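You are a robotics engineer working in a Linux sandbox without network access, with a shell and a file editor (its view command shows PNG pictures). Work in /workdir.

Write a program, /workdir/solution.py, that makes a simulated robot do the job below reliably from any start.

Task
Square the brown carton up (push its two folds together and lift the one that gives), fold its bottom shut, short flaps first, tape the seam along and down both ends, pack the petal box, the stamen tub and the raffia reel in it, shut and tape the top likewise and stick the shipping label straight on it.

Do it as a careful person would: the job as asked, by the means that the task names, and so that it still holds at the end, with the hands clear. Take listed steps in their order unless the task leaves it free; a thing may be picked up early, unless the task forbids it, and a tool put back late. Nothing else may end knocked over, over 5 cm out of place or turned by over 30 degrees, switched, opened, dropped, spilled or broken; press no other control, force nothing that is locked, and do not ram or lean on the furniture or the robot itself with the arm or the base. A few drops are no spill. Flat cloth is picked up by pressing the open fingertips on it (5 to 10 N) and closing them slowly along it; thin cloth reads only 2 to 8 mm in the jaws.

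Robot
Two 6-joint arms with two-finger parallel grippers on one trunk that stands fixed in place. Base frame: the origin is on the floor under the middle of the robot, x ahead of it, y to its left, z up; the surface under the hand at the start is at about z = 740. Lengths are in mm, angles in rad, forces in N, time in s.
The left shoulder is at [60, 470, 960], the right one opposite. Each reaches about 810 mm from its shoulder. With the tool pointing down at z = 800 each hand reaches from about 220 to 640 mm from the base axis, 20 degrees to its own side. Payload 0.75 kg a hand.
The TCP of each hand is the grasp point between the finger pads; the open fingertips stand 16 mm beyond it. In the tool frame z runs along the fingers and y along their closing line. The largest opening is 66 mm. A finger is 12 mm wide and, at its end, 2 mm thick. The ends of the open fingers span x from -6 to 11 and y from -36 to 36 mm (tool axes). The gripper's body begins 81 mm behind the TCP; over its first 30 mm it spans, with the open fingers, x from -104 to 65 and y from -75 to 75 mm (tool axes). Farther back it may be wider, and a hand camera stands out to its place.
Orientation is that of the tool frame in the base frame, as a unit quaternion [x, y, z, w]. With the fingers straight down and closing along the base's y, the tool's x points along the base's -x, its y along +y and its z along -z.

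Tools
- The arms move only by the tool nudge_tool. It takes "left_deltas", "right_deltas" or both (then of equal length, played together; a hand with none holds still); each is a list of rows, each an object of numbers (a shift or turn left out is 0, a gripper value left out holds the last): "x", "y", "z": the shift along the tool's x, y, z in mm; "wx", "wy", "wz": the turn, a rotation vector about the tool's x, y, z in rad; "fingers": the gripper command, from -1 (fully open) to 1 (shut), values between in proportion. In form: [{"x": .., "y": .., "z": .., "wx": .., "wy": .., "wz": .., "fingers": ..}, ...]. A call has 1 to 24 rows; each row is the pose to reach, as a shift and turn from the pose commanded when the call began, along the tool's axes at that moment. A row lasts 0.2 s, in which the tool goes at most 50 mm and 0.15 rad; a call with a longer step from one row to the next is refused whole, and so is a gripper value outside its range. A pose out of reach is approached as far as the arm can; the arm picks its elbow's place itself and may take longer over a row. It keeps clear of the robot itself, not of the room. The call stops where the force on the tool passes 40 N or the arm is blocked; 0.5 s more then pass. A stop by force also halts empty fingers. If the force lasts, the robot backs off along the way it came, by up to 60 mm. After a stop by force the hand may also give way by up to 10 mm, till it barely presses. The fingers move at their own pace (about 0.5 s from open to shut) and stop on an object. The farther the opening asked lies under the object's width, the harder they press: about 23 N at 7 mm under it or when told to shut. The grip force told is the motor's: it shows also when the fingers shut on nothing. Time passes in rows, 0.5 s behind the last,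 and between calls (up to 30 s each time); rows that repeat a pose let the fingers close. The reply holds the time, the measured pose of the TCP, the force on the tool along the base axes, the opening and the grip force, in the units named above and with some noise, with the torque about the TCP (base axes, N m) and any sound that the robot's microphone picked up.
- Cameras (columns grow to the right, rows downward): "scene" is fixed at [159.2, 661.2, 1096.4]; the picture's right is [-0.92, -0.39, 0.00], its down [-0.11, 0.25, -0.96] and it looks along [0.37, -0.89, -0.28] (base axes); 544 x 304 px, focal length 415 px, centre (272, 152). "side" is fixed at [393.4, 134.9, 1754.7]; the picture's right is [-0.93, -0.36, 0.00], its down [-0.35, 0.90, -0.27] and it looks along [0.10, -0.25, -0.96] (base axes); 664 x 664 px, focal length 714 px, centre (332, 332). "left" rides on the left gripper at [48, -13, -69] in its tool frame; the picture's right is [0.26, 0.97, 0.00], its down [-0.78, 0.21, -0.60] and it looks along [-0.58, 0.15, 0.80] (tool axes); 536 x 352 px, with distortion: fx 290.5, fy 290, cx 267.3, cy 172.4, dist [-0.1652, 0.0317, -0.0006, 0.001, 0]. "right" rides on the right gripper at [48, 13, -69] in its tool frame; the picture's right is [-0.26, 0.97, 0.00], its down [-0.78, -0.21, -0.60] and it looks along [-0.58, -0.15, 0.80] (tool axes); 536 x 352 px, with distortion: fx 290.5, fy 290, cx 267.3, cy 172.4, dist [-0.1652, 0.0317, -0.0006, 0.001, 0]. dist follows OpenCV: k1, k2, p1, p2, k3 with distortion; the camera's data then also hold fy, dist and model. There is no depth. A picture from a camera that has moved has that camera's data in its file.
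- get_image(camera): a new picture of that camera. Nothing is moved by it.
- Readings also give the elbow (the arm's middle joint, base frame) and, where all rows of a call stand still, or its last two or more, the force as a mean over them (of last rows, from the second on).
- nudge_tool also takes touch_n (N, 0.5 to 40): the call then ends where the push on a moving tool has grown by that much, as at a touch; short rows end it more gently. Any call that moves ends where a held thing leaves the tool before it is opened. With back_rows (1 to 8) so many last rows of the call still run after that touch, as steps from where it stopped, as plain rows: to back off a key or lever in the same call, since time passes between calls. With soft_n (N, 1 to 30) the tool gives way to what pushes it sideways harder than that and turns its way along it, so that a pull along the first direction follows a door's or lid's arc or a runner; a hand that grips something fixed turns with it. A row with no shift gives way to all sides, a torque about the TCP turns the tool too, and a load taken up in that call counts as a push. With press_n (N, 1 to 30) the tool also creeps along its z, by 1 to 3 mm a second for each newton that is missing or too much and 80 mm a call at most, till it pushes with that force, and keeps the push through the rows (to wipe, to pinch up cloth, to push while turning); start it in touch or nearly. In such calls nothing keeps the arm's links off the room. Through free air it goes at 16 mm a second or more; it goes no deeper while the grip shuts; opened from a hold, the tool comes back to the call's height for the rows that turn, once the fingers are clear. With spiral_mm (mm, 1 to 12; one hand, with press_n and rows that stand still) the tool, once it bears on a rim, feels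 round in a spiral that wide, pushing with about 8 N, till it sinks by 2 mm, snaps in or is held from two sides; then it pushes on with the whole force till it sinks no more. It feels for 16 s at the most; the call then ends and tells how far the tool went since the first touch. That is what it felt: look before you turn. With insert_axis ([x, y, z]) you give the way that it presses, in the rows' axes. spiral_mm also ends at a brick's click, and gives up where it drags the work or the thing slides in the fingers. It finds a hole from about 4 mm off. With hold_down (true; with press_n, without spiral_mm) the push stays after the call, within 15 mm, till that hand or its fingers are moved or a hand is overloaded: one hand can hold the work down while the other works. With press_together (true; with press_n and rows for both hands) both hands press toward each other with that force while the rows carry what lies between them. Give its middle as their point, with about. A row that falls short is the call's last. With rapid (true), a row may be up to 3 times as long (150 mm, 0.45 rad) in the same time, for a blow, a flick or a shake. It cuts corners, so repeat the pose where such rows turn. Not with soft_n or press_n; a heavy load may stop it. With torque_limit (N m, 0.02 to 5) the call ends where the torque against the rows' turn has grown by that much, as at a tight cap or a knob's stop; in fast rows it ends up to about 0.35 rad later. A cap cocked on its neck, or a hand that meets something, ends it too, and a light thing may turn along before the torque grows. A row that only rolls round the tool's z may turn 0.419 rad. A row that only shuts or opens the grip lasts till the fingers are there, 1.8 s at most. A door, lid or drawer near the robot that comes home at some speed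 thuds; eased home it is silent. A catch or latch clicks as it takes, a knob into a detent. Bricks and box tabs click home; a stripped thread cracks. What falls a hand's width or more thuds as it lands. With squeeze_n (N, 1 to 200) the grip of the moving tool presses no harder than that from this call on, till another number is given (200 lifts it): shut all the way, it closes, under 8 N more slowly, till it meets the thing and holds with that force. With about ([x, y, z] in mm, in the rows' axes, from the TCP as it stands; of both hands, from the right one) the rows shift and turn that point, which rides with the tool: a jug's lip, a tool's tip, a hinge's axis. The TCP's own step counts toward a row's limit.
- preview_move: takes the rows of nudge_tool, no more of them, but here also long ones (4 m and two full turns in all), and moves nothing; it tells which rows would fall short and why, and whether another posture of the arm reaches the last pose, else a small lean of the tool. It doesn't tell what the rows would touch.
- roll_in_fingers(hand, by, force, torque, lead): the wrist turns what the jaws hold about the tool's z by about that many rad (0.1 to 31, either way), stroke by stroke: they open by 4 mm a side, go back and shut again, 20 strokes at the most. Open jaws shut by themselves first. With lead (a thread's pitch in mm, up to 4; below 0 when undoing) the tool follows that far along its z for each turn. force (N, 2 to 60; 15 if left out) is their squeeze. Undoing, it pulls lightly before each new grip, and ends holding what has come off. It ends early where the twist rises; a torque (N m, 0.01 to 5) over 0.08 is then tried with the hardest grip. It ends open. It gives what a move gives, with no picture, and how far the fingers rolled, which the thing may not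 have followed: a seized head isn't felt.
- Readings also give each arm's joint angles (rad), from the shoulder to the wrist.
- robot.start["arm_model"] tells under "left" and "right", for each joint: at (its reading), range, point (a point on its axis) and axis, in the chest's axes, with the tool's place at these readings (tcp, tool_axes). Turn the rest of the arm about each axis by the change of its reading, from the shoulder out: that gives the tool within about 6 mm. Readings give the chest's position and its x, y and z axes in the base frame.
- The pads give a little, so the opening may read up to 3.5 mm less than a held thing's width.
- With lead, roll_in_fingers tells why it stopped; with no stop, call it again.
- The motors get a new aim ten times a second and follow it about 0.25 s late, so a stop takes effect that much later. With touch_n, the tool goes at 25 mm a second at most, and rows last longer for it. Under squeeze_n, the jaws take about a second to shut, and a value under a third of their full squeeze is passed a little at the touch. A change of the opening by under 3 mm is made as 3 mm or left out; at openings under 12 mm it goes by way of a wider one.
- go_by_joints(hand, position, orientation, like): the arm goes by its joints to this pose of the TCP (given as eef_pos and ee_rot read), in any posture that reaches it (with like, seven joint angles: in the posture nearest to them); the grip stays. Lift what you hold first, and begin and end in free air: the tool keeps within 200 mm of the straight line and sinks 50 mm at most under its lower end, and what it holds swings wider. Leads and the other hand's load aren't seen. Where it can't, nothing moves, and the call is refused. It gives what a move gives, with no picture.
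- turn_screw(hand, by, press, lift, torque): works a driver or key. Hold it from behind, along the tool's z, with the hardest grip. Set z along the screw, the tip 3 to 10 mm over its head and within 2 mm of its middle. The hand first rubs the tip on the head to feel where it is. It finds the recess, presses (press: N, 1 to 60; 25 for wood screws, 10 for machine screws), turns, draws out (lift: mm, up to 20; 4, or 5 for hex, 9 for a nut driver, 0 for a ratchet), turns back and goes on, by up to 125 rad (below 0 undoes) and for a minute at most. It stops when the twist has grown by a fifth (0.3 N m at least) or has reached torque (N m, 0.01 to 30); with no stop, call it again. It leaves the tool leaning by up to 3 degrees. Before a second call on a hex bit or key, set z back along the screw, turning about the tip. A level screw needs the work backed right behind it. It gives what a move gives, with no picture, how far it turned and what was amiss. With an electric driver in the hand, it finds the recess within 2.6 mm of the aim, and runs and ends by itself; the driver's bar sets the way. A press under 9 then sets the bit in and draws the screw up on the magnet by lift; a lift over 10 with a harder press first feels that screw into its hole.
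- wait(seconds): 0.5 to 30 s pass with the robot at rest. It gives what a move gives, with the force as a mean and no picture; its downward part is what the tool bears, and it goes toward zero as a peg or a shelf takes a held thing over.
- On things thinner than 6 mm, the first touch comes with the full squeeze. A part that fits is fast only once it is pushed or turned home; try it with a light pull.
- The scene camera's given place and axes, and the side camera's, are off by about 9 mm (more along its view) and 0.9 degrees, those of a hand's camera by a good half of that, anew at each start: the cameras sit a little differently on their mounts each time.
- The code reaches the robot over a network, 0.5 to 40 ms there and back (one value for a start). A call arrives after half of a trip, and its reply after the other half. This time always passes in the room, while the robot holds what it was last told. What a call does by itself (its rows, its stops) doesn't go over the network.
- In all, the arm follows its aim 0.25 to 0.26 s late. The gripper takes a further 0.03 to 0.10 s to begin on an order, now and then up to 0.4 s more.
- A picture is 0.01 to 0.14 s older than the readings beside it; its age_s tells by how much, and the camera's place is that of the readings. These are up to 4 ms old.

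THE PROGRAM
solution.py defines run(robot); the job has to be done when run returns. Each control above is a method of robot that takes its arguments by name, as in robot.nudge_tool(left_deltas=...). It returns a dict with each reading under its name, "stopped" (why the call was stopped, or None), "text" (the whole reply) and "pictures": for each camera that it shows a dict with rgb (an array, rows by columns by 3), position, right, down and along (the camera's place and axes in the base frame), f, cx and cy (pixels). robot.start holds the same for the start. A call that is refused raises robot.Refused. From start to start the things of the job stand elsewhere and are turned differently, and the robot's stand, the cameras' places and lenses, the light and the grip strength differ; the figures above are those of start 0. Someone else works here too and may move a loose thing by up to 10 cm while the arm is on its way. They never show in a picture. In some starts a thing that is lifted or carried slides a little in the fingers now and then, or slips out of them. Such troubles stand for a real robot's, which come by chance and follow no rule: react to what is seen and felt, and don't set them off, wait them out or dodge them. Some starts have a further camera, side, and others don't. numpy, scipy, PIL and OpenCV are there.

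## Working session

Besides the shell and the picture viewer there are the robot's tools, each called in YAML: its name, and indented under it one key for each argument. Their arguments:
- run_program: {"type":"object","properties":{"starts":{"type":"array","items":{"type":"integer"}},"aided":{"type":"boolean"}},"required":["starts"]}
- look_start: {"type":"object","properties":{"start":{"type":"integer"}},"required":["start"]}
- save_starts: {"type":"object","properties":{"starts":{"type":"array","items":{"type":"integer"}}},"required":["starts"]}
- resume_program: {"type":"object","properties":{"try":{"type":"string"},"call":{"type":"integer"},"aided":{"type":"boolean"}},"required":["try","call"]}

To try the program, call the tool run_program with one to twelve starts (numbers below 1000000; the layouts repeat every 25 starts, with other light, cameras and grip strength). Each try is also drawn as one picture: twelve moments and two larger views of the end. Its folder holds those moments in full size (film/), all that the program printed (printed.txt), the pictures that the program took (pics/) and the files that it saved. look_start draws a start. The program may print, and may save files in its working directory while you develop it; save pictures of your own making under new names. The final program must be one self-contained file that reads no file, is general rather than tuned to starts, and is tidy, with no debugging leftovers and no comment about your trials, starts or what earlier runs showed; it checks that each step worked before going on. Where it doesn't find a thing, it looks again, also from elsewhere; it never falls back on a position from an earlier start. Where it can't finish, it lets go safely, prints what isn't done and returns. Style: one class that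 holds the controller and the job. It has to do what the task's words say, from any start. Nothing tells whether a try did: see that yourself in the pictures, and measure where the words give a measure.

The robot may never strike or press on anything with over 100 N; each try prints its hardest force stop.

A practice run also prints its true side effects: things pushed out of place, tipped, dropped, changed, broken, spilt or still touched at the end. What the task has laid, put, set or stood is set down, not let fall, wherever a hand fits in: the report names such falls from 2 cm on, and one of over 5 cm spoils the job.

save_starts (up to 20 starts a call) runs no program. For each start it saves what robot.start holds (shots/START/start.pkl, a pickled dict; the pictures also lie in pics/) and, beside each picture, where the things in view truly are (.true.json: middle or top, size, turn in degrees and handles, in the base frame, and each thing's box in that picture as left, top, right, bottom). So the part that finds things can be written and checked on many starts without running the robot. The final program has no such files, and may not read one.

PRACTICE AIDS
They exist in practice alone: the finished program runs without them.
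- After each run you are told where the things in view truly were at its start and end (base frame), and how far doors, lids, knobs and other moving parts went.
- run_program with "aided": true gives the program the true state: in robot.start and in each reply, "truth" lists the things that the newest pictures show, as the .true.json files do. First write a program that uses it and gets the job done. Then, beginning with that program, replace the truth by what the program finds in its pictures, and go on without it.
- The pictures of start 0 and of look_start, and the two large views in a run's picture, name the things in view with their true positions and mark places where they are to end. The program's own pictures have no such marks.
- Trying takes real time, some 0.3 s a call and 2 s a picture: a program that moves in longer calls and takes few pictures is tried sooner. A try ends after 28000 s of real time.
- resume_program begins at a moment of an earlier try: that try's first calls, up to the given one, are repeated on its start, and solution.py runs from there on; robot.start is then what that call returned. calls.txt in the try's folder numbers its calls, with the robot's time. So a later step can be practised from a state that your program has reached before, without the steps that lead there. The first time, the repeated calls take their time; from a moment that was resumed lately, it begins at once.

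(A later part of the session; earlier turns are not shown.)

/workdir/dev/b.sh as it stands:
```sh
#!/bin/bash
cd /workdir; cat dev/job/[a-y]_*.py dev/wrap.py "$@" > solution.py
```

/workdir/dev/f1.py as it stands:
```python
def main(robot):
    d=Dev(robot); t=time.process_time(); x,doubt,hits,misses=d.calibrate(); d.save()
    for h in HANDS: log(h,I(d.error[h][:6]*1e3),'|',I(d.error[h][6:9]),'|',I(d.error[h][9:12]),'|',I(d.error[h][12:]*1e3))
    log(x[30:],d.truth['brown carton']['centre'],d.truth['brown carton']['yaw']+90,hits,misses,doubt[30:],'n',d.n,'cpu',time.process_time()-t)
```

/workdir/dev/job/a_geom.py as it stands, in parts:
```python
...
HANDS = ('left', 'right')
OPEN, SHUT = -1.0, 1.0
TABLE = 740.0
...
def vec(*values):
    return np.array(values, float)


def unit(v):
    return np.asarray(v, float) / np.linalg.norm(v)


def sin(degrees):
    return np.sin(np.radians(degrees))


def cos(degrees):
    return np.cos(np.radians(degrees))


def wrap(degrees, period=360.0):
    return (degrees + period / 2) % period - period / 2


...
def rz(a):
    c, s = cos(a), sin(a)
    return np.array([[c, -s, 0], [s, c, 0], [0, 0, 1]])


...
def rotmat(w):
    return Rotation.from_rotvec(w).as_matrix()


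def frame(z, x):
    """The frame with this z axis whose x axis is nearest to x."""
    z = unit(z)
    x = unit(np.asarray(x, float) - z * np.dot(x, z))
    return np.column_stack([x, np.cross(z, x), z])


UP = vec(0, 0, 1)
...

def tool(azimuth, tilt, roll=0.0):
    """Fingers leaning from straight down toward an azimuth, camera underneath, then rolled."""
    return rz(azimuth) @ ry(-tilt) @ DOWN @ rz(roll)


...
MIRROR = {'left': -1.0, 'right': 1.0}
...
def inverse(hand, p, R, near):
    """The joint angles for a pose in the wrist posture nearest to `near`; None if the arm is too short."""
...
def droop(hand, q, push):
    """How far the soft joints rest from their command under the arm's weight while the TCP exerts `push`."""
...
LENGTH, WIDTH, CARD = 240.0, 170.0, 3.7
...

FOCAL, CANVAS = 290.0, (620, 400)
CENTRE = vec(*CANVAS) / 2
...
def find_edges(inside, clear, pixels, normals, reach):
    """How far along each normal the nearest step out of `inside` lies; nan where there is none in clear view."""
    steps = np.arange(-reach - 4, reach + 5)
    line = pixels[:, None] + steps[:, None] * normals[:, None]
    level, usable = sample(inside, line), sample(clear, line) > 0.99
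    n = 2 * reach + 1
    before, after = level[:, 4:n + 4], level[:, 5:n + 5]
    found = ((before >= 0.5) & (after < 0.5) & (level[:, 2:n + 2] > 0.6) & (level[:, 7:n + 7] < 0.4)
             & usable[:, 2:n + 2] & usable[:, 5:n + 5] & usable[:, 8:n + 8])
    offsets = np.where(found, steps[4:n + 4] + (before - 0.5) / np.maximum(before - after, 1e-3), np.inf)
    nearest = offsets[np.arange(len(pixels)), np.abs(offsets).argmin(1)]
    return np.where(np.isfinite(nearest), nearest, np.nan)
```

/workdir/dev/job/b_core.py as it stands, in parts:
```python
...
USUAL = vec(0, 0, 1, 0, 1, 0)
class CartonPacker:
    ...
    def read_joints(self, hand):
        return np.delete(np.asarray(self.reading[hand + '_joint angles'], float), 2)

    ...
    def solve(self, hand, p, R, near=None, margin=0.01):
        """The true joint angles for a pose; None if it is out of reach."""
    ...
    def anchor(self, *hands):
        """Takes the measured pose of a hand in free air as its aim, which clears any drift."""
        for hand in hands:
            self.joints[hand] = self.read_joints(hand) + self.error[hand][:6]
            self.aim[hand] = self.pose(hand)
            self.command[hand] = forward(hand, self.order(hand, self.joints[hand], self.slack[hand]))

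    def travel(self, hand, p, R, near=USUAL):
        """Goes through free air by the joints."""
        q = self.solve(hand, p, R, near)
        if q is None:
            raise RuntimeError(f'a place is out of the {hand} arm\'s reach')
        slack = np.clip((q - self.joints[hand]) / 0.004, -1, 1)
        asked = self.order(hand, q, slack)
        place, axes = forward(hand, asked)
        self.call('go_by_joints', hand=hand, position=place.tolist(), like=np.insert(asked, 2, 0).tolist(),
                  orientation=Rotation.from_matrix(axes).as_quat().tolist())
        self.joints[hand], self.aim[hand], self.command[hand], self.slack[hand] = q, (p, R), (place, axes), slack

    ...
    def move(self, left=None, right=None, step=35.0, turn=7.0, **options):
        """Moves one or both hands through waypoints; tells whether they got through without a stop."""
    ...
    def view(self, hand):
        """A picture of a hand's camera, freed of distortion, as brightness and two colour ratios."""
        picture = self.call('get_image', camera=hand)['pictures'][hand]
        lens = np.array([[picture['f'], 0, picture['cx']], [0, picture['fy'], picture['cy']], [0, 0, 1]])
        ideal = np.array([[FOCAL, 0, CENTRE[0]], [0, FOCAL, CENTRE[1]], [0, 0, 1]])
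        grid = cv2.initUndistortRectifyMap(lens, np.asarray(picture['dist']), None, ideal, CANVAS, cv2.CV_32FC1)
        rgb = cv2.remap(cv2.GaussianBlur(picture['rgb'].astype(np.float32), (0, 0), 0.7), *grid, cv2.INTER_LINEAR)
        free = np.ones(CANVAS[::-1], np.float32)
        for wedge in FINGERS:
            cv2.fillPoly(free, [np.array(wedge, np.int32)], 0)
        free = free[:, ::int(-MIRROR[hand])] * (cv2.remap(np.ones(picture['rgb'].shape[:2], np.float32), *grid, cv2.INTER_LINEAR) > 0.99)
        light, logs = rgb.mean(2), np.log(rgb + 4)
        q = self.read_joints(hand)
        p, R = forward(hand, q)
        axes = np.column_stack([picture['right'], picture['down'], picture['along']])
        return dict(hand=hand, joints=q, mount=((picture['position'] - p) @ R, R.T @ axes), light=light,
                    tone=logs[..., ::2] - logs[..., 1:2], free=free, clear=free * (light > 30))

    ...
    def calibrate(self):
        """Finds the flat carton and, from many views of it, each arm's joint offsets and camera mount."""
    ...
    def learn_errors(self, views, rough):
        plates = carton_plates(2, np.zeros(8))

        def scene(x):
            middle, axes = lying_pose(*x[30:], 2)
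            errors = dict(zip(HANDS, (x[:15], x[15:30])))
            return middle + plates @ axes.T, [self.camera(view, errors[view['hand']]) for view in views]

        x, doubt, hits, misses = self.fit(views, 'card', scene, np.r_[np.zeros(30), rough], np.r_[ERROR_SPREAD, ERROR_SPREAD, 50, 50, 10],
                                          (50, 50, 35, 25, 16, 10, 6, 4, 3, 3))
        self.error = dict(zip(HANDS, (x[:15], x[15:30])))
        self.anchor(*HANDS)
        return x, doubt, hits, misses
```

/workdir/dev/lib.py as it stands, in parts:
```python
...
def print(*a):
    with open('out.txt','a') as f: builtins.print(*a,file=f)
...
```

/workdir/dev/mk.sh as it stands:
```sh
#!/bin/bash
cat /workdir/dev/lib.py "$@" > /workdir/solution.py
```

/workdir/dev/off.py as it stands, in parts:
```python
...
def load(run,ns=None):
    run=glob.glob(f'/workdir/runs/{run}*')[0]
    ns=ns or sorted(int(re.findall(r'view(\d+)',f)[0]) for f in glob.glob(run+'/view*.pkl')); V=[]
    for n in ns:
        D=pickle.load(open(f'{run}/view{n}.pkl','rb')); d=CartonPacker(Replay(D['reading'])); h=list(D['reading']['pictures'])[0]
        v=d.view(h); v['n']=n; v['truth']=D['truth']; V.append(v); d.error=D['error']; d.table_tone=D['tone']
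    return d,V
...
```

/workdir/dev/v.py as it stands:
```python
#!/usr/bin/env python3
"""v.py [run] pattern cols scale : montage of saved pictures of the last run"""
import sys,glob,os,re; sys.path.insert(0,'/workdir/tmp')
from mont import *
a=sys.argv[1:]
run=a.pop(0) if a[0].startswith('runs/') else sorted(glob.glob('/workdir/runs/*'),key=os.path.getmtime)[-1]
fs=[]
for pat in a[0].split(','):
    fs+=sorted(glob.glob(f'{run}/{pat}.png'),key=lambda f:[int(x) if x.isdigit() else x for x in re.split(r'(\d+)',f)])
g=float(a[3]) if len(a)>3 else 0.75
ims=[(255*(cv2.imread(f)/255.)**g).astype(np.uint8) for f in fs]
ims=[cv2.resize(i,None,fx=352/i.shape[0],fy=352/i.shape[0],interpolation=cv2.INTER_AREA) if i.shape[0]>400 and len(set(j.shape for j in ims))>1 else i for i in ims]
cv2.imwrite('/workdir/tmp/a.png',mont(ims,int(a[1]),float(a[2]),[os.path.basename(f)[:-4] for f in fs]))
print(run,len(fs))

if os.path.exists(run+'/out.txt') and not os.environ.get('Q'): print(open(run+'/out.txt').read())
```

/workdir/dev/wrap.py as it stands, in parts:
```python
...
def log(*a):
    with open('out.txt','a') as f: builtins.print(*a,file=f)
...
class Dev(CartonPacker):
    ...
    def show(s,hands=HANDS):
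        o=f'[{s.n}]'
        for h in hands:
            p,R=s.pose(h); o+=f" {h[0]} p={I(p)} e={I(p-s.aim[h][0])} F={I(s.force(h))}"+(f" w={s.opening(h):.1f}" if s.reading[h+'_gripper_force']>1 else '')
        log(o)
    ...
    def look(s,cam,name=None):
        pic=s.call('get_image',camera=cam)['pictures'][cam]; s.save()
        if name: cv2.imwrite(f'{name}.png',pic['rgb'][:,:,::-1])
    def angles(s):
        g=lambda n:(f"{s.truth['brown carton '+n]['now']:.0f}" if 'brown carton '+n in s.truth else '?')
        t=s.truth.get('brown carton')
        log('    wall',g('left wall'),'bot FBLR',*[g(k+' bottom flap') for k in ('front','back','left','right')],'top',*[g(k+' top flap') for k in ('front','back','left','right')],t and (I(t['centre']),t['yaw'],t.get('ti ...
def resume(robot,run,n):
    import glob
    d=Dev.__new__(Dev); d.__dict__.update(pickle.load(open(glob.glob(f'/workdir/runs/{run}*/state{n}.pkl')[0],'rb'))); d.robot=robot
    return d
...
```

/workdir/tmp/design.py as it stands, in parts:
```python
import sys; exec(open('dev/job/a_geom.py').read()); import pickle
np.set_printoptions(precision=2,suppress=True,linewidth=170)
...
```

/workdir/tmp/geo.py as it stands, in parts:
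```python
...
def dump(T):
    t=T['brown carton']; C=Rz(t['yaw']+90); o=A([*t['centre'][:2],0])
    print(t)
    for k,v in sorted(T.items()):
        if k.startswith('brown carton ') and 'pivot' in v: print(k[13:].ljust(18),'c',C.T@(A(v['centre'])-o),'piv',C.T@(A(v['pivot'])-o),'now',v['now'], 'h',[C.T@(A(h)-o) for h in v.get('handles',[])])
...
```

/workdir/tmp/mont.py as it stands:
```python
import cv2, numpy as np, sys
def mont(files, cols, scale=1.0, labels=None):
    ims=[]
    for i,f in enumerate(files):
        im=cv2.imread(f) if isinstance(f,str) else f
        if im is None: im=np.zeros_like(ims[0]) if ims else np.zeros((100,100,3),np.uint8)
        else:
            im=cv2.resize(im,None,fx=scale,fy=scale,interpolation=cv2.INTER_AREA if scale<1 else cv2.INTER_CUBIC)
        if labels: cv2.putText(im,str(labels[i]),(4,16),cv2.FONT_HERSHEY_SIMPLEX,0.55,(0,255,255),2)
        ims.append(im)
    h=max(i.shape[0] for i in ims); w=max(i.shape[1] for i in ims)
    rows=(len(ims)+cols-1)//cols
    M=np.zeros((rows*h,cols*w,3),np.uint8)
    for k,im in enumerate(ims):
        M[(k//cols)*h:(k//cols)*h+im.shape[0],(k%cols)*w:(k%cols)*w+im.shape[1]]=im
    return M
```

View /workdir/tmp/a.png

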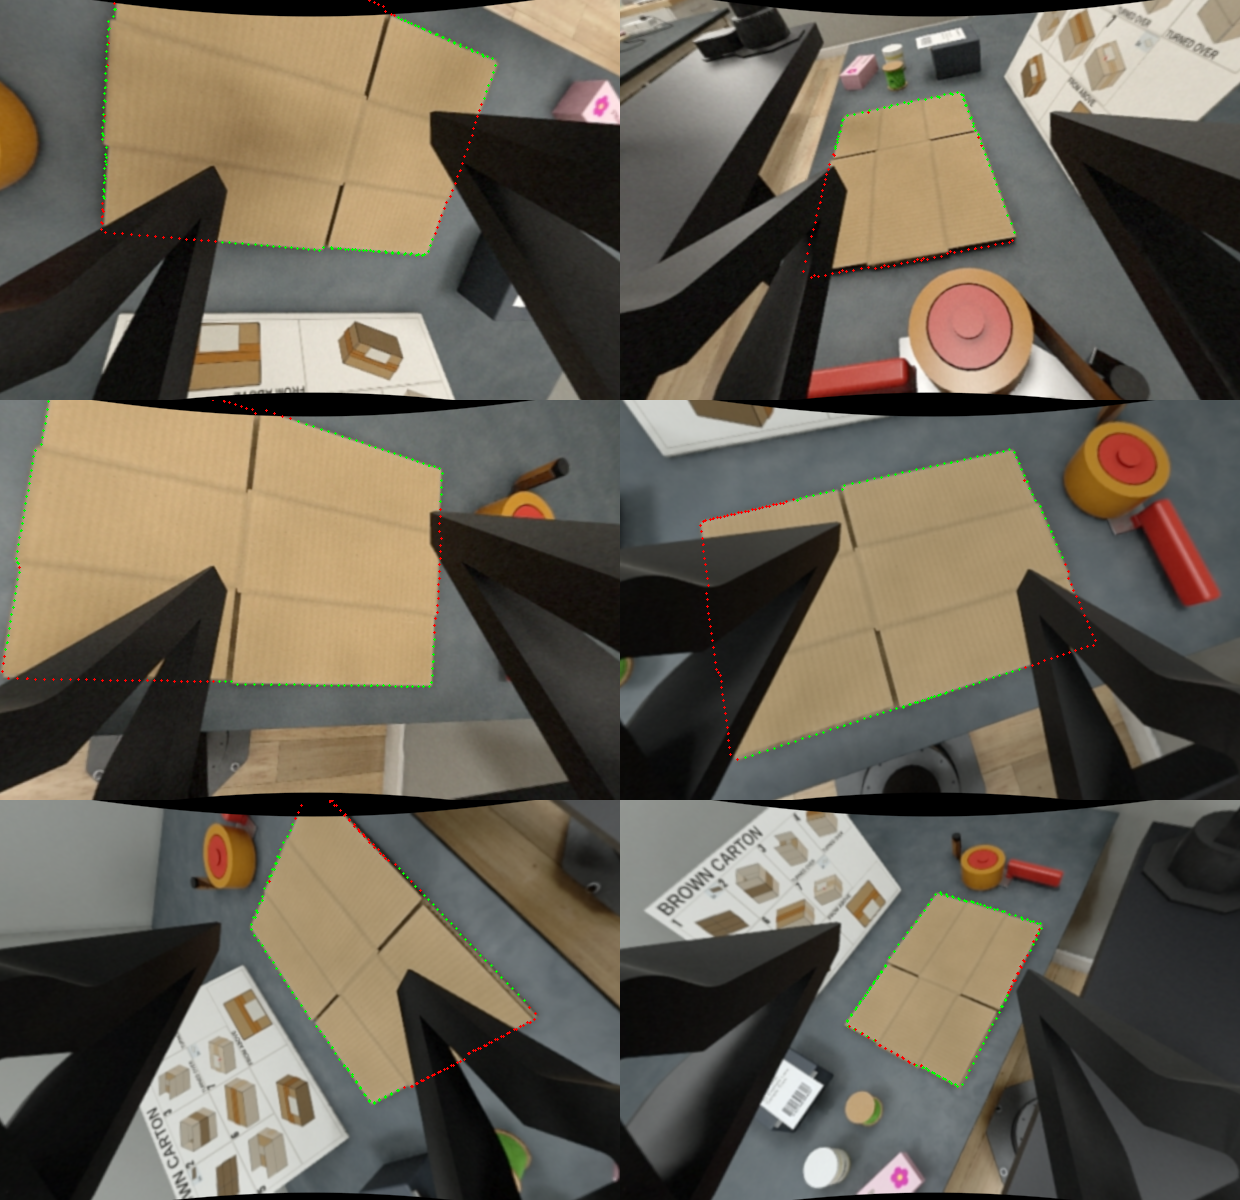

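```bash
cd /workdir
cat dev/e10.py dev/e13.py dev/e14.py; python3 - <<'E'
import pickle,numpy as np
L=pickle.load(open('/workdir/tmp/layouts.pkl','rb'))
for i in range(25):
    t=L[i]; f=lambda n:(' '.join(str(int(v)) for v in [*t[n]['centre'][:2]]) if n in t else '?')
    print(i,'c',f('brown carton'),int(t['brown carton']['yaw']+90),'| pb',f('petal box'),int(t['petal box']['yaw']),'| tub',f('stamen tub'),'| reel',f('raffia reel'),'| feed',f('label feeder'),int(t['label feeder']['yaw']+90),'| gun',f('red tape gun'),t.get('red tape gun',{}).get('yaw'),'| lf',f('carton leaflet'),t.get('carton leaflet',{}).get('yaw'))
E
```

```text
def run(robot):
    d=resume(robot,'023_start9',27)
    d.look('scene'); t=d.truth['brown carton']; c=A([*t['centre'][:2],740.]); th=t['yaw']+90; C=Rz(th)
    W=lambda x,y,z: c+C@A([x,y,z])
    tip=A([0,0,16.]); dz={'left':-2,'right':-3}
    RL=d.aim['left'][1]; RR=d.aim['right'][1]
    def L(y,z,R=RL): return (W(0,y,z+dz['left'])-R@tip,R,1)
    def Rr(y,z,R=RR): return (W(0,y,z+dz['right'])-R@tip,R,1)
    for h in HANDS:
        p,R=d.pose(h); print(C.T@(p+R@tip-c))
    S=lambda a:np.sin(np.radians(a)); K=lambda a:np.cos(np.radians(a))
    LF=lambda a:L(-120+240*K(a)+2,max(2,240*S(a)-4)); RF=lambda b:Rr(-120-160*K(b)-2,160*S(b)-2)
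    k=0
    d.call('wait',seconds=30); d.call('wait',seconds=30)
    for b in (45,30,20,12,30,45): d.move(right=RF(b),step=8,show=False); d.look('scene'); d.angles()
    for a,b in ((0,70),(15,70),(30,70),(45,70),(60,72),(70,75),(45,65),(20,55),(0,50),(0,30)):
        d.move(left=LF(a),right=RF(b),step=10); d.look('scene',f'a{k}'); d.angles(); k+=1
def run(robot):
    d=resume(robot,'025_start9',62)
    t=d.truth['brown carton']; th=t['yaw']+90; C=Rz(th); a=np.radians(74)
    c=A([*t['centre'][:2],740.])+C@A([0,-170*np.cos(a),169])
    d.move(left=(d.aim['left'][0]+C@A([-20,25,200]),None,-1),right=[(d.aim['right'][0]+[0,-50,60],None,-1),(d.aim['right'][0]+[0,-50,280],None,-1)])
    d.move(left=d.via('left',[330,330,1050],DOWN))
    az=np.radians(20); z=A([np.cos(az),np.sin(az),0])
    G=frame(z,x=[np.sin(az),-np.cos(az),0])
    H0=c+C@A([-50.5,0,0])
    def P(H,b,r=65): return (H+C@Ry(b)@A([-r,0,0]),C@Ry(b)@G)
    g,R=P(H0,35); g0=H0+C@A([-78,0,20])
    for f in ([0,0,2,0,1,0],[0,0,2,0,-1,0],[0,0,2,2,1,0]): print(ik('right',g,R,A(f,float)),ik('right',*P(H0+[200,0,20],90),A(f,float)))
    d.move(right=d.via('right',g-R[:,2]*70+[0,0,100],R)); d.move(right=(g0-R[:,2]*50,R)); d.anchor(); d.look('right','a0')
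    d.move(right=[(g0,R),(g,R)],step=12); d.move(right=[(None,None,1)]*4); d.look('scene','a1'); d.angles()
    for dz,b in ((40,35),(80,45),(120,60),(120,90),(120,110)):
        d.move(right=P(H0+[0,0,dz],b),turn=0.08,step=15); d.look('scene',f'a{d.n}'); d.angles()
def run(robot):
    d=resume(robot,'029_start9',78)
    d.look('scene'); 
    for k,t in d.truth.items():
        if k.startswith('brown'): print(k,{a:b for a,b in t.items() if a not in('name','box')})
    p,R=d.aim['right']; t=d.truth['brown carton']; th=t['yaw']+90
    R1=Rz(-th)@Rz(th)@Ry(5)@Rz(-th)@R
    g=A([500,-125,740+251.])
    d.move(right=[(p+[30,-40,-20],R1),(g+[0,0,50],R1)],step=20); d.anchor('right'); d.look('scene','a0'); d.angles()
    for z in (25,15,8,2):
        d.move(right=(g+[0,0,z],R1),step=8); d.look('scene'); d.angles()
    d.move(right=[(None,None,0)]*3); d.look('scene','a1'); d.angles()
    d.move(right=(g-R1[:,2]*70,None),step=15); d.look('scene','a2'); d.angles()
    for k,t in d.truth.items():
        if k.startswith('brown'): print(k,{a:b for a,b in t.items() if a not in('name','box')})
0 c 514 -193 -12 | pb 454 122 -87 | tub 497 229 | reel 535 112 | feed 641 105 2 | gun ? None | lf ? NoneTraceback (most recent call last):
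  File "<stdin>", line 5, in <module>
KeyError: 'label feeder'
```

```bash
cd /workdir; cat dev/e8.py dev/e9.py | cut -c1-220; python3 - <<'E'
import pickle,numpy as np,json,glob
L=pickle.load(open('/workdir/tmp/layouts.pkl','rb'))
for i in range(25):
    t=L[i]
    for s in (i,i+25):
        for f in glob.glob(f'/workdir/shots/{s}/pics/*.true.json'):
            J=json.load(open(f)); J=J if isinstance(J,list) else [v for v in J.values() if isinstance(v,list)][0]
            for k in J: t.setdefault(k['name'],k)
    f=lambda n:(' '.join(str(int(v)) for v in [*t[n]['centre'][:2],t[n]['yaw']+(90 if n in('brown carton','label feeder','shipping label','carton leaflet') else 0)][:2 if n in('stamen tub','raffia reel') else 3]) if n in t else '?')
    print(i,'c',f('brown carton'),'| pb',f('petal box'),'| tub',f('stamen tub'),'| reel',f('raffia reel'),'| lab',f('shipping label'),'| gun',f('red tape gun'),'| lf',f('carton leaflet'))
pickle.dump(L,open('/workdir/tmp/layouts.pkl','wb'))
print([t['carton leaflet'] for t in L.values() if 'carton leaflet' in t][:1] if isinstance(L,dict) else [t['carton leaflet'] for t in L if 'carton leaflet' in t][:1])
E
```

```text
def run(robot):
    d=Dev(robot)
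    t=d.truth['brown carton']; c=A([*t['centre'][:2],740.]); th=t['yaw']+90; C=Rz(th)
    W=lambda x,y,z: c+C@A([x,y,z])
    tip=A([0,0,16.]); dz={'left':0,'right':0}
    RL=tool(th-80,30,-90); RR=tool(th+90,15,90)
    def L(y,z,R=RL): return (W(0,y,z+dz['left'])-R@tip,R,1)
    def Rr(y,z,R=RR): return (W(0,y,z+dz['right'])-R@tip,R,1)
    print(ik('left',*L(135,0)[:2]),ik('right',*Rr(-300,0)[:2]))
    d.sync('left',*L(135,200)[:2]); d.sync('right',*Rr(-305,200)[:2])
    d.move(left=[L(135,50),L(135,35)],right=[Rr(-305,50),Rr(-305,35)],step=25); d.anchor()
    d.move(left=L(135,16),right=Rr(-305,16),step=10)
    dn=A([0,0,-1.]); d.touch(dict(left=dn,right=dn),5)
    for h in HANDS:
        p,R=d.pose(h); dz[h]=(p+R@tip)[2]-740
    print(dz); d.anchor()
    d.move(left=L(131,2),right=Rr(-301,2),step=5)
    y=0
    for k in range(14):
        y+=3; d.move(left=L(128-y,2),right=Rr(-298+y,2))
        f=(d.F('left')-d.F('right'))@C[:,1]/2
        if f>20: break
    d.look('scene','a0'); d.angles()
    d.move(right=Rr(-298+y+4,40),step=5); d.look('scene','a1'); d.angles()
    if d.truth["brown carton left wall"]["now"]<5 and d.r["text"]: return
    S=lambda a:np.sin(np.radians(a)); K=lambda a:np.cos(np.radians(a))
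    LF=lambda a:L(-120+240*K(a)+2,max(2,240*S(a)-2)); RF=lambda b:Rr(-120-170*K(b)+2,170*S(b)-2)
    d.move(left=[LF(0)]*3,right=[RF(20),RF(30),RF(40)],step=10); d.look('scene','a2'); d.angles()
    k=3
    for hold in (0.5,30):
        d.move(right=[RF(50),RF(60)],step=10); d.call('wait',seconds=hold); d.look('scene',f'a{k}'); d.angles(); k+=1
        d.move(right=[RF(40),RF(20),RF(5)],step=10); d.look('scene',f'a{k}'); d.angles(); k+=1
        d.move(right=[RF(20),RF(40)],step=10,show=False)
def run(robot):
    d=Dev(robot); log=[]
    tip=A([-6,0,16.])
    for h,xy,R in (('right',(354,-380),tool(76,30)),('right',(430,-100),tool(45,20)),('left',(469,125),tool(-104,20))):
        P=lambda z,dy=0,dx=0:(A([xy[0]+dx,xy[1]+dy,740+z])-R@tip,R,1)
        d.sync(h,*P(200)[:2]); d.move(**{h:[P(50),P(22)]},step=25,show=False); d.anchor(h)
        z=22
        def rec(tag):
            qm=joints(d.r,h); qc=ik(h,*d.cmd[h],qm); log.append(dict(h=h,tag=tag,qm=qm,qc=qc,F=d.r[h+'_wrist_force'],M=d.r[h+'_ft_torque']))
            print(tag,I(d.pose(h)[0]-d.aim[h][0]),I(d.pose(h)[0]-d.cmd[h][0]),'F',I(d.r[h+'_wrist_force']),'dq',I((qm-qc)*1e3),d.r[h+'_ft_torque'])
        while z>-25:
            z-=3; d.move(**{h:P(z)},show=False); rec(z)
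            if d.r[h+'_wrist_force'][2]>20 or d.r['stopped']: break
        for dy,dx in ((3,0),(6,0),(0,0),(-6,0)):
            d.move(**{h:P(z,dy,dx)},show=False); rec((dy,dx))
        d.move(**{h:P(200)},show=False)
        d.sync(h,[350,300 if h=='left' else -300,1050],DOWN)
    pickle.dump(log,open('log.pkl','wb'))
0 c 514 -193 -12 | pb 454 122 -87 | tub 497 229 | reel 535 112 | lab 615 104 2 | gun ? | lf ?
1 c 392 -128 17 | pb 318 168 165 | tub 459 186 | reel 439 83 | lab 582 106 25 | gun ? | lf ?
2 c 435 -215 0 | pb 303 22 111 | tub 425 115 | reel 425 15 | lab 549 55 0 | gun ? | lf ?
3 c 535 -165 0 | pb 419 85 -38 | tub 525 165 | reel 525 65 | lab 649 105 0 | gun 560 -570 0 | lf ?
4 c 481 -191 3 | pb 329 209 -116 | tub 429 209 | reel 428 103 | lab 535 132 34 | gun ? | lf ?
5 c 434 -282 27 | pb 373 84 -75 | tub 506 104 | reel 495 5 | lab 590 54 1 | gun 516 -620 -14 | lf ?
6 c 499 -199 15 | pb 378 9 -88 | tub 474 130 | reel 483 28 | lab 562 56 1 | gun ? | lf ?
7 c 458 -187 1 | pb 320 163 -93 | tub 453 169 | reel 391 57 | lab 567 79 20 | gun ? | lf ?
8 c 395 -196 -1 | pb 302 76 -77 | tub 408 180 | reel 400 84 | lab 535 145 -22 | gun ? | lf ?
9 c 433 -36 -14 | pb 319 286 -106 | tub 453 343 | reel 442 235 | lab 560 308 -28 | gun ? | lf 776 -47 13
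10 c 485 -115 0 | pb 375 160 -90 | tub 475 215 | reel 475 115 | lab 599 155 0 | gun 510 -519 0 | lf ?
11 c 516 -50 4 | pb 415 263 158 | tub 525 265 | reel 496 138 | lab 622 204 -13 | gun ? | lf ?
12 c 476 -81 11 | pb 322 149 53 | tub 442 265 | reel 455 192 | lab 553 159 -10 | gun ? | lf 805 -189 8
13 c 484 -89 4 | pb 368 180 -25 | tub 475 215 | reel 480 81 | lab 585 124 37 | gun ? | lf ?
14 c 447 -156 2 | pb 325 169 121 | tub 452 214 | reel 452 108 | lab 579 133 -8 | gun ? | lf ?
15 c 500 -205 -15 | pb 368 117 111 | tub 462 167 | reel 485 91 | lab 630 144 -19 | gun ? | lf ?
16 c 403 -209 30 | pb 317 122 140 | tub 433 101 | reel 391 -3 | lab 515 60 1 | gun ? | lf 757 -319 7
17 c 507 -146 -6 | pb 370 206 87 | tub 475 244 | reel 468 142 | lab 573 155 13 | gun ? | lf ?
18 c 388 -218 0 | pb 321 102 -147 | tub 401 213 | reel 427 90 | lab 503 118 2 | gun ? | lf 751 -230 0
19 c 385 -165 0 | pb 304 60 82 | tub 375 165 | reel 375 65 | lab 499 105 0 | gun ? | lf 720 -225 0
20 c 489 -201 11 | pb 418 42 -170 | tub 502 156 | reel 532 41 | lab 636 147 -18 | gun ? | lf ?
21 c 452 -134 25 | pb 323 82 -92 | tub 422 165 | reel 426 85 | lab 525 128 -13 | gun 468 -564 10 | lf ?
22 c 435 -15 0 | pb 327 303 -109 | tub 425 315 | reel 425 215 | lab 549 255 0 | gun 460 -419 0 | lf ?
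23 c 531 -194 -4 | pb 375 174 -63 | tub 474 159 | reel 475 39 | lab 585 87 30 | gun ? | lf ?
24 c 435 -107 8 | pb 359 204 -75 | tub 497 254 | reel 448 132 | lab 586 195 -6 | gun ? | lf ?
[{'name': 'carton leaflet', 'centre': [776.0, -47.0, 873.0], 'size': [420.0, 193.0, 265.0], 'yaw': -77.0, 'tilt': 0, 'foot_top_z': [740.0, 1005.0], 'box': [-19, 176, 152, 361]}]
```

```bash
cd /workdir; python3 - <<'E'
import re
p='dev/job/a_geom.py'; s=open(p).read()
s=s.replace("steps[4:n + 4] + (before - 0.5) / np.maximum(before - after, 1e-3), np.inf)","steps[4:n + 4] + (before - 0.5) / np.maximum(before - after, 1e-3) - BLOOM, np.inf)")
s=s.replace("FOCAL, CANVAS = 290.0, (620, 400)","FOCAL, CANVAS, BLOOM = 290.0, (620, 400), 0.6")
s=s.replace('''def tool(azimuth''','''def by_tip(place, R, side=0.0):
    """The pose that has the fingers' end, `side` mm along their closing line, at a place."""
    return place - R @ vec(0, side, 16), R


def tool(azimuth''')
open(p,'w').write(s)
p='dev/job/b_core.py'; s=open(p).read()
s=s.replace("        return x, doubt, hits, misses\n","        self.lying = np.r_[x[30:], 2.0]\n        return x, doubt, hits, misses\n")
open(p,'w').write(s)
E
cat > dev/job/c_square.py <<'E'

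    # ------------------------------------------------------------ squaring the carton up

    def fold_pose(self, hand, place, yaw, lean, across):
        """Shut fingers with the back of one finger's end at a place, leaning toward the carton and along its fold."""
        push, ahead = MIRROR[hand] * rz(yaw)[:, 1], rz(yaw)[:, 0]
        z = unit(push * np.tan(np.radians(lean)) + ahead * np.tan(np.radians(across)) - UP)
        R = frame(z, np.cross(rz(yaw)[:, 1], z))
        return *by_tip(place + UP * 6 * abs(R[2, 0]) - 2 * push, R), SHUT

    def square(self):
        """Pushes the two folds together and lifts them, well past square, as the creases spring back."""
        x, y, yaw, _ = self.lying
        left = rz(yaw)[:, 1]
        fold = vec(x, y, TABLE) + left * LENGTH / 2
        across = next(a for a in range(0, 50, 5) if all(
            self.solve('left', *self.fold_pose('left', fold + UP * z - 15 * left, yaw, 30, a)[:2], USUAL, 0.1) is not None for z in (0, 190)))

        def hands(front, end, back=0.0, rise=0.0):
            """The poses that hold the folds while the long wall stands at `front` degrees and the short one at `end`."""
            opened = min((front + end) / 70, 1.0)
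            ramps = 30 + 8 * opened, 15 + 20 * opened
            heights = LENGTH * sin(front) + 2, WIDTH * sin(end) - 4
            sinks = [min(16 * opened, height - 2) for height in heights]
            inward = [0, LENGTH * cos(front) + WIDTH * cos(end)]
            poses = {}
            for hand, ramp, height, sink, run, angle in zip(HANDS, ramps, heights, sinks, inward, (front, end)):
                reach = sink * np.tan(np.radians(ramp - 17)) - CARD * sin(angle) - back
                place = fold - left * run + MIRROR[hand] * left * reach + UP * (height - sink + rise)
                poses[hand] = self.fold_pose(hand, place, yaw, ramp, across * (hand == 'left'))
            return poses

        for hand, pose in hands(0, 2, 12, 170).items():
            self.travel(hand, *pose[:2])
        self.move(**hands(0, 2, 12, 40))
        self.move(**hands(0, 2, 12, 12), step=10)
        self.settle(**hands(0, 2, 10, 1))
        self.move(**hands(0, 2, 0), step=5)
        for corner, force in ((2, 9), (2, 18), (8, 18), (15, 12), (25, 5), (40, 3), (55, 2), (70, 2), (85, 2), (100, 2), (112, 2), (124, 2), (137, 3)):
            self.push = {hand: MIRROR[hand] * left * force for hand in HANDS}
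            front = 0.435 * (corner - 2)
            self.move(**hands(front, corner - front), step=12)
            self.probe()
        self.push = {hand: np.zeros(3) for hand in HANDS}
        for front, end in ((50, 70), (40, 60), (30, 52), (15, 63), (4, 72)):
            self.move(**hands(front, end), step=15)
            self.probe()
        self.move(**hands(1, 74, 25), step=10)
        self.move(**hands(1, 74, 50, 130))
        self.anchor(*HANDS)

    def settle(self, **goals):
        """Moves through free air and makes up for what the soft joints fall short by."""
        self.move(**goals, step=10)
        for _ in range(2):
            self.anchor(*goals)
            if all(np.linalg.norm(self.aim[hand][0] - goal[0]) < 1.2 for hand, goal in goals.items()):
                return
            self.move(**goals, step=10)

    def probe(self):
        pass
E
cat >> dev/wrap.py <<'E'
def _probe(s,name=None,cam='side'):
    s.look(cam if cam in s.cams else 'scene',name or f'p{s.n}'); s.show(); s.angles()
Dev.probe=_probe; Dev.cams=('scene','side')
E
cat > dev/f2.py <<'E'
def main(robot):
    d=resume(robot,'050_start9',55); d.lying=vec(435.2,-33.2,-13.7,2); Dev.cams=('scene',)
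    d.square(); d.probe()
E
dev/b.sh dev/f2.py
cat > dev/mock.py <<'E'
"""kinematic dry run of solution.py: mock.py run call"""
import sys,os,pickle,glob,runpy,traceback,numpy as np
G=runpy.run_path('/workdir/solution.py'); globals().update({k:G[k] for k in('forward','inverse','droop','HANDS','rotmat','Rotation','vec')})
class Mock:
    class Refused(Exception): pass
    def __init__(s,st):
        s.r=dict(st['reading']); s.start=s.r; s.cmd=dict(st['command'])
        s.q={h:np.delete(np.array(s.r[h+'_joint angles']),2) for h in HANDS}
    def reply(s):
        r=dict(s.r); r.update(stopped=None,text='',pictures={})
        for h in HANDS:
            q=inverse(h,*s.cmd[h],s.q[h])
            if q is not None: s.q[h]=q+droop(h,q,np.zeros(3))
            r[h+'_joint angles']=np.insert(s.q[h],2,0).tolist()
        return r
    def nudge_tool(s,**kw):
        for h in HANDS:
            p,R=s.cmd[h]
            for o in kw.get(h+'_deltas') or []:
                s.cmd[h]=(p+R@vec(*[o.get(k,0) for k in 'xyz']),R@rotmat([o.get(k,0) for k in('wx','wy','wz')]))
                q=inverse(h,*s.cmd[h],s.q[h]); s.q[h]=s.q[h] if q is None else q
        return s.reply()
    def go_by_joints(s,hand,position,orientation,like=None):
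        s.cmd[hand]=(vec(*position),Rotation.from_quat(orientation).as_matrix()); s.q[hand]=np.delete(vec(*like),2); return s.reply()
    def wait(s,seconds): return s.reply()
    def get_image(s,camera):
        p=dict(pickle.load(open('/workdir/shots/9/start.pkl','rb'))['pictures'][camera]); return dict(text='',stopped=None,pictures={camera:p})
st=pickle.load(open(glob.glob(f'/workdir/runs/{sys.argv[1]}*/state{sys.argv[2]}.pkl')[0],'rb'))
os.makedirs('/tmp/mock',exist_ok=True); os.chdir('/tmp/mock'); open('out.txt','w').close()
G['run'](Mock(st)); o=open('out.txt').read()
print(o if os.environ.get('V') else o[o.index('  File'):] if '  File' in o else 'mock ok')
E
python3 dev/mock.py 050_start9 55
```

```text
mock ok
```

resume_program:
  try: "050_start9"
  call: 55
  aided: true

```text
start 9: the program ran to its end; ended at 94 s after 47 calls; force stops 0; side effects: none; picture: runs/051_start9/film.png
truly, at the start (base frame, mm): brown carton middle [433.0, -36.0, 742.0], turned -104.0 degrees; petal box middle [319.0, 286.0, 760.0], turned -106.0 degrees; brown carton inside top [390.0, -25.0, 828.0], turned -104.0 degrees; stamen tub middle [453.0, 343.0, 769.0], turned -90.0 degrees; raffia reel middle [442.0, 235.0, 765.0], turned -84.0 degrees; shipping label middle [560.0, 308.0, 815.0], turned -118.0 degrees; brown carton left bottom flap middle [354.0, 19.0, 749.0], turned to 0.0 degrees (shut 90.0, open 0.0); brown carton front bottom flap middle [342.0, -14.0, 742.0], turned to 0.0 degrees (shut 90.0, open 0.0); brown carton left wall middle [441.0, -2.0, 749.0], turned to 2.0 degrees (shut 90.0, open 0.0); brown carton back bottom flap middle [302.0, -179.0, 752.0], turned to 0.0 degrees (shut 90.0, open 0.0); brown carton back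 wall middle [393.0, -201.0, 752.0], turned to 178.0 degrees (shut 90.0, open 0.0); brown carton left top flap middle [529.0, -23.0, 749.0], turned to 0.0 degrees (shut 90.0, open 0.0); brown carton front top flap middle [524.0, -58.0, 742.0], turned to 0.0 degrees (shut 90.0, open 0.0); brown carton back top flap middle [484.0, -223.0, 752.0], turned to 0.0 degrees (shut 90.0, open 0.0); label feeder middle [583.0, 296.0, 777.0], turned -118.0 degrees; carton leaflet middle [776.0, -47.0, 873.0], turned -77.0 degrees
truly, at the end (base frame, mm): brown carton middle [501.0, 117.0, 774.0], turned -109.0 degrees; petal box middle [319.0, 286.0, 760.0], turned -106.0 degrees; brown carton inside top [459.0, 119.0, 862.0], turned -109.0 degrees; stamen tub middle [453.0, 343.0, 769.0], turned -90.0 degrees; raffia reel middle [441.0, 266.0, 765.0], turned -85.0 degrees; shipping label middle [560.0, 308.0, 815.0], turned -118.0 degrees; brown carton left wall middle [513.0, 149.0, 786.0], turned to 2.0 degrees (shut 90.0, open 0.0); brown carton left bottom flap middle [427.0, 177.0, 790.0], turned to -1.6 degrees (shut 90.0, open 0.0); brown carton front bottom flap middle [413.0, 146.0, 780.0], turned to 2.1 degrees (shut 90.0, open 0.0); brown carton left top flap middle [598.0, 120.0, 783.0], turned to -0.8 degrees (shut 90.0, open 0.0); brown carton front top flap middle [590.0, 87.0, 772.0], turned to 1.1 degrees (shut 90.0, open 0.0); label feeder middle [583.0, 296.0, 777.0], turned -118.0 degrees; brown carton back wall middle [447.0, -44.0, 763.0], turned to 178.0 degrees (shut 90.0, open 0.0); brown carton back bottom flap middle [358.0, -14.0, 767.0], turned to -1.2 degrees (shut 90.0, open 0.0); brown carton back top flap middle [536.0, -74.0, 760.0], turned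 to -1.8 degrees (shut 90.0, open 0.0); brown carton right wall middle [435.0, -76.0, 751.0], turned to 2.0 degrees (shut 90.0, open 0.0)
truly, parts that move: brown carton left bottom flap turns from 90 (shut) to 0 (open) degrees: 0 at the start, -8.7 to 0 on the way, -1.6 at the end; brown carton front bottom flap turns from 90 (shut) to 0 (open) degrees: 0 at the start, 0 to 9.3 on the way, 2.1 at the end; brown carton left wall turns from 90 (shut) to 0 (open) degrees: 2 at the start, 2 to 2 on the way, 2 at the end; brown carton back bottom flap turns from 90 (shut) to 0 (open) degrees: 0 at the start, -5.2 to 0.3 on the way, -1.2 at the end; brown carton back wall turns from 90 (shut) to 0 (open) degrees: 178 at the start, 178 to 178 on the way, 178 at the end; brown carton left top flap turns from 90 (shut) to 0 (open) degrees: 0 at the start, -0.8 to 0.1 on the way, -0.8 at the end; brown carton front top flap turns from 90 (shut) to 0 (open) degrees: 0 at the start, 0 to 1.2 on the way, 1.1 at the end; brown carton back top flap turns from 90 (shut) to 0 (open) degrees: 0 at the start, -3.1 to 0 on the way, -1.8 at the end
```

```bash
cd /workdir; python3 dev/v.py 'p*' 5 0.42
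```

```text
/workdir/runs/051_start9 19
[65] l p=464,90,755 e=-2,-3,-1 F=-6,12,2 w=0.0 r p=369,-322,758 e=4,-1,1 F=-13,-19,16 w=0.0
    wall 2 bot FBLR 0 0 0 -0 top 0 0 0 -0 ('433,-37,742', -104.0, 0)
[67] l p=464,90,754 e=-2,-3,-1 F=1,18,2 w=0.0 r p=369,-322,759 e=4,-1,1 F=-10,-23,8 w=0.0
    wall 2 bot FBLR 0 0 0 -0 top 0 0 0 -0 ('433,-36,742', -104.0, 0)
[69] l p=461,93,754 e=-5,0,-10 F=13,10,-6 w=0.0 r p=367,-319,763 e=2,2,-2 F=2,-13,-6 w=0.0
    wall 2 bot FBLR 0 0 0 -0 top 0 0 0 -0 ('429,-34,743', -103.0, 1)
[71] l p=461,95,766 e=-5,2,-10 F=11,5,-5 w=0.0 r p=367,-318,773 e=1,1,-2 F=2,-9,-5 w=0.0
    wall 2 bot FBLR 0 0 0 -0 top 0 0 0 -0 ('429,-32,755', -103.0, 0)
[73] l p=465,98,783 e=-1,5,-8 F=9,0,-5 w=0.0 r p=369,-315,788 e=2,0,-1 F=3,-4,-6 w=0.0
    wall 2 bot FBLR 0 0 0 -0 top 0 0 0 -0 ('432,-29,771', -104.0, 0)
[75] l p=472,107,804 e=6,15,-11 F=11,4,-4 w=0.0 r p=372,-306,805 e=2,-5,-4 F=1,-7,-6 w=0.0
    wall 2 bot FBLR 0 0 0 -0 top 0 0 0 -0 ('438,-20,791', -104.0, 0)
[77] l p=480,121,820 e=14,29,-16 F=11,15,-4 w=0.0 r p=376,-292,819 e=1,-11,-8 F=-5,-19,-6 w=0.0
    wall 2 bot FBLR 0 0 0 -0 top 0 0 0 -0 ('445,-6,807', -105.0, 1)
[79] l p=495,139,841 e=30,49,-16 F=12,22,-3 w=0.0 r p=386,-272,833 e=4,-19,-10 F=-7,-25,-7 w=0.0
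    wall 2 bot FBLR 0 0 0 -0 top 0 0 0 -0 ('460,12,826', -106.0, 1)
  TEXT 80 ['stopped in row 4 (left hand): the arm was blocked; the commanded pose is now the measured one']
[80] l p=515,161,865 e=0,0,0 F=2,2,1 w=0.0 r p=395,-248,849 e=0,0,0 F=2,1,0 w=0.0
[81] l p=515,161,865 e=0,0,0 F=2,2,1 w=0.0 r p=395,-248,849 e=0,0,0 F=2,1,0 w=0.0
    wall 2 bot FBLR 0 0 0 -0 top 0 0 0 -0 ('477,33,848', -107.0, 3)
  TEXT 82 ['stopped in row 8 (left hand): the arm was blocked; the commanded pose is now the measured one']
[82] l p=527,182,879 e=0,0,0 F=-1,1,0 w=0.0 r p=397,-225,853 e=0,0,0 F=4,2,0 w=0.0
[83] l p=527,182,879 e=0,0,0 F=-1,1,0 w=0.0 r p=397,-225,853 e=0,0,0 F=4,2,0 w=0.0
    wall 2 bot FBLR 0 0 0 -0 top 0 0 0 -0 ('486,54,858', -109.0, 5)
  TEXT 84 ['stopped in row 8 (left hand): the arm was blocked; the commanded pose is now the measured one']
[84] l p=537,202,893 e=0,0,0 F=-4,2,0 w=0.0 r p=407,-204,860 e=0,0,0 F=2,2,2 w=0.0
[85] l p=537,202,893 e=0,0,0 F=-4,2,0 w=0.0 r p=407,-204,860 e=0,0,0 F=2,2,2 w=0.0
    wall 2 bot FBLR 0 0 0 -0 top 0 0 0 -0 ('497,75,870', -109.0, 6)
  TEXT 86 ['stopped in row 9 (left hand): the arm was blocked; the commanded pose is now the measured one']
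[86] l p=545,221,904 e=0,0,0 F=0,1,0 w=0.0 r p=414,-183,861 e=0,0,0 F=2,3,0 w=0.0
[87] l p=545,221,904 e=0,0,0 F=0,1,0 w=0.0 r p=414,-183,861 e=0,0,0 F=2,3,0 w=0.0
    wall 2 bot FBLR 0 0 0 -0 top 0 0 0 -0 ('505,94,879', -109.0, 7)
  TEXT 88 ['stopped in row 8 (left hand): the arm was blocked; the commanded pose is now the measured one']
[88] l p=551,241,915 e=0,0,0 F=-1,0,0 w=0.0 r p=420,-162,859 e=0,0,0 F=3,2,0 w=0.0
[89] l p=551,241,915 e=0,0,0 F=-1,0,0 w=0.0 r p=420,-162,859 e=0,0,0 F=3,2,0 w=0.0
    wall 2 bot FBLR 0 0 0 -0 top 0 0 0 -0 ('511,114,885', -109.0, 9)
  TEXT 90 ['stopped in row 9 (left hand): the arm was blocked; the commanded pose is now the measured one']
[90] l p=547,235,912 e=0,0,0 F=4,0,0 w=0.0 r p=417,-169,857 e=0,0,0 F=-1,-1,0 w=0.0
[91] l p=547,235,912 e=0,0,0 F=4,0,0 w=0.0 r p=417,-169,857 e=0,0,0 F=-1,-1,0 w=0.0
    wall 2 bot FBLR 0 0 0 -0 top 0 0 0 -0 ('507,107,882', -109.0, 9)
  TEXT 92 ['stopped in row 10 (left hand): the arm was blocked; the commanded pose is now the measured one']
[92] l p=535,206,893 e=0,0,0 F=4,-1,-1 w=0.0 r p=402,-200,854 e=0,0,0 F=-5,-4,0 w=0.0
[93] l p=535,206,893 e=0,0,0 F=4,-1,-1 w=0.0 r p=402,-200,854 e=0,0,0 F=-5,-4,0 w=0.0
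    wall 2 bot FBLR 0 0 0 -0 top 0 0 0 -0 ('494,79,868', -109.0, 6)
  TEXT 94 ['heard: thud']
[95] l p=463,91,860 e=-2,0,2 F=-6,4,1 w=0.0 r p=389,-227,861 e=2,2,-6 F=6,4,-3 w=0.0
    wall 2 bot FBLR 2 0 -1 -0 top 0 -1 0 -0 ('491,85,776', -109.0, 8)
[97] l p=462,90,803 e=-4,0,2 F=2,-2,2 w=0.0 r p=389,-223,879 e=0,2,-5 F=-1,-1,-5 w=0.0
    wall 2 bot FBLR 2 0 -1 -0 top 0 -1 0 -0 ('491,85,776', -109.0, 8)
[99] l p=470,77,792 e=5,-12,36 F=-11,6,25 w=0.0 r p=393,-207,892 e=1,3,-3 F=-3,-3,-1 w=0.0
    wall 2 bot FBLR 9 -5 -9 -0 top 1 -3 -1 -0 ('498,71,770', -109.0, 7)
[102] l p=476,143,881 e=0,0,0 F=-2,-1,-4 w=0.0 r p=382,-250,1020 e=0,0,0 F=0,1,-5 w=0.0
    wall 2 bot FBLR 2 -1 -2 -0 top 1 -2 -1 -0 ('501,117,774', -109.0, 8)
```

View /workdir/tmp/a.png

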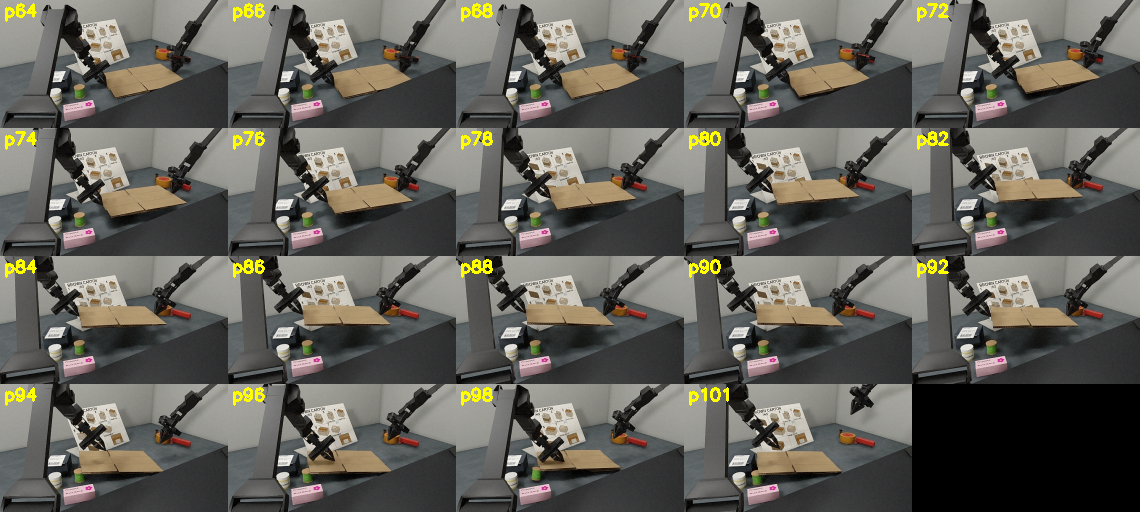

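```bash
cd /workdir; cat > dev/f3.py <<'E'
def main(robot):
    d=resume(robot,'050_start9',55); first=True
    for zl,zr,tilt,N in ((3.7,9.6,24,20),(3.7,9.6,24,12),(1.5,9.6,24,20),(6,9.6,24,20),(3.7,7,24,20),(3.7,12,24,20),(3.7,3,24,20),(3.7,3,12,20),(3.7,7,12,20),(1.5,3,12,20),(3.7,9.6,24,8)):
        d.look('scene'); t=d.truth['brown carton']; yaw=t['yaw']+90.3; left=rz(yaw)[:,1]; w0=d.truth['brown carton left wall']['now']
        c=vec(t['centre'][0]+2.2,t['centre'][1]+2.8,740)
        def H(back,rise=0,lift=0): return dict(left=d.fold_pose('left',c+left*(120+back)+UP*(zl+rise),yaw,30,0),right=d.fold_pose('right',c-left*(290+back)+UP*(zr+rise+lift),yaw,tilt,0))
        if first:
            for h,p in H(10,170).items(): d.travel(h,*p[:2])
            d.move(**H(10,30)); first=False
        d.move(**H(10,4),step=10); d.settle(**H(3)); 
        def state():
            P={h:(d.pose(h)[0]+d.pose(h)[1]@vec(0,0,16)-c)@rz(yaw) for h in HANDS}; return P,(d.force('left')-d.force('right'))@left/2
        P0,_=state(); f=N*0.6
        def go(lift):
            d.push={h:MIRROR[h]*left*f for h in HANDS}; d.move(**H(0,0,lift),step=5)
        go(0); o=''
        for lift in (0,0,6,12,18,24):
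            f=min(f+(N-state()[1])*0.7,40); go(lift); o+=f' {state()[1]:.0f}'
        P,F=state(); d.look('scene')
        log((zl,zr,tilt,N),'z0',round(P0['left'][2],1),round(P0['right'][2],1),'N',o,'f',round(f),'z',round(P['left'][2],1),round(P['right'][2],1),'D',round(np.linalg.norm(P['left']-P['right']),1),'w',w0,'->',d.truth['brown carton left wall']['now'],d.truth['brown carton']['centre'][2])
        go(8); f=0; go(2); d.move(**H(12,3),step=5); d.anchor(*HANDS)
E
dev/b.sh dev/f3.py
```

```text
(no output)
```

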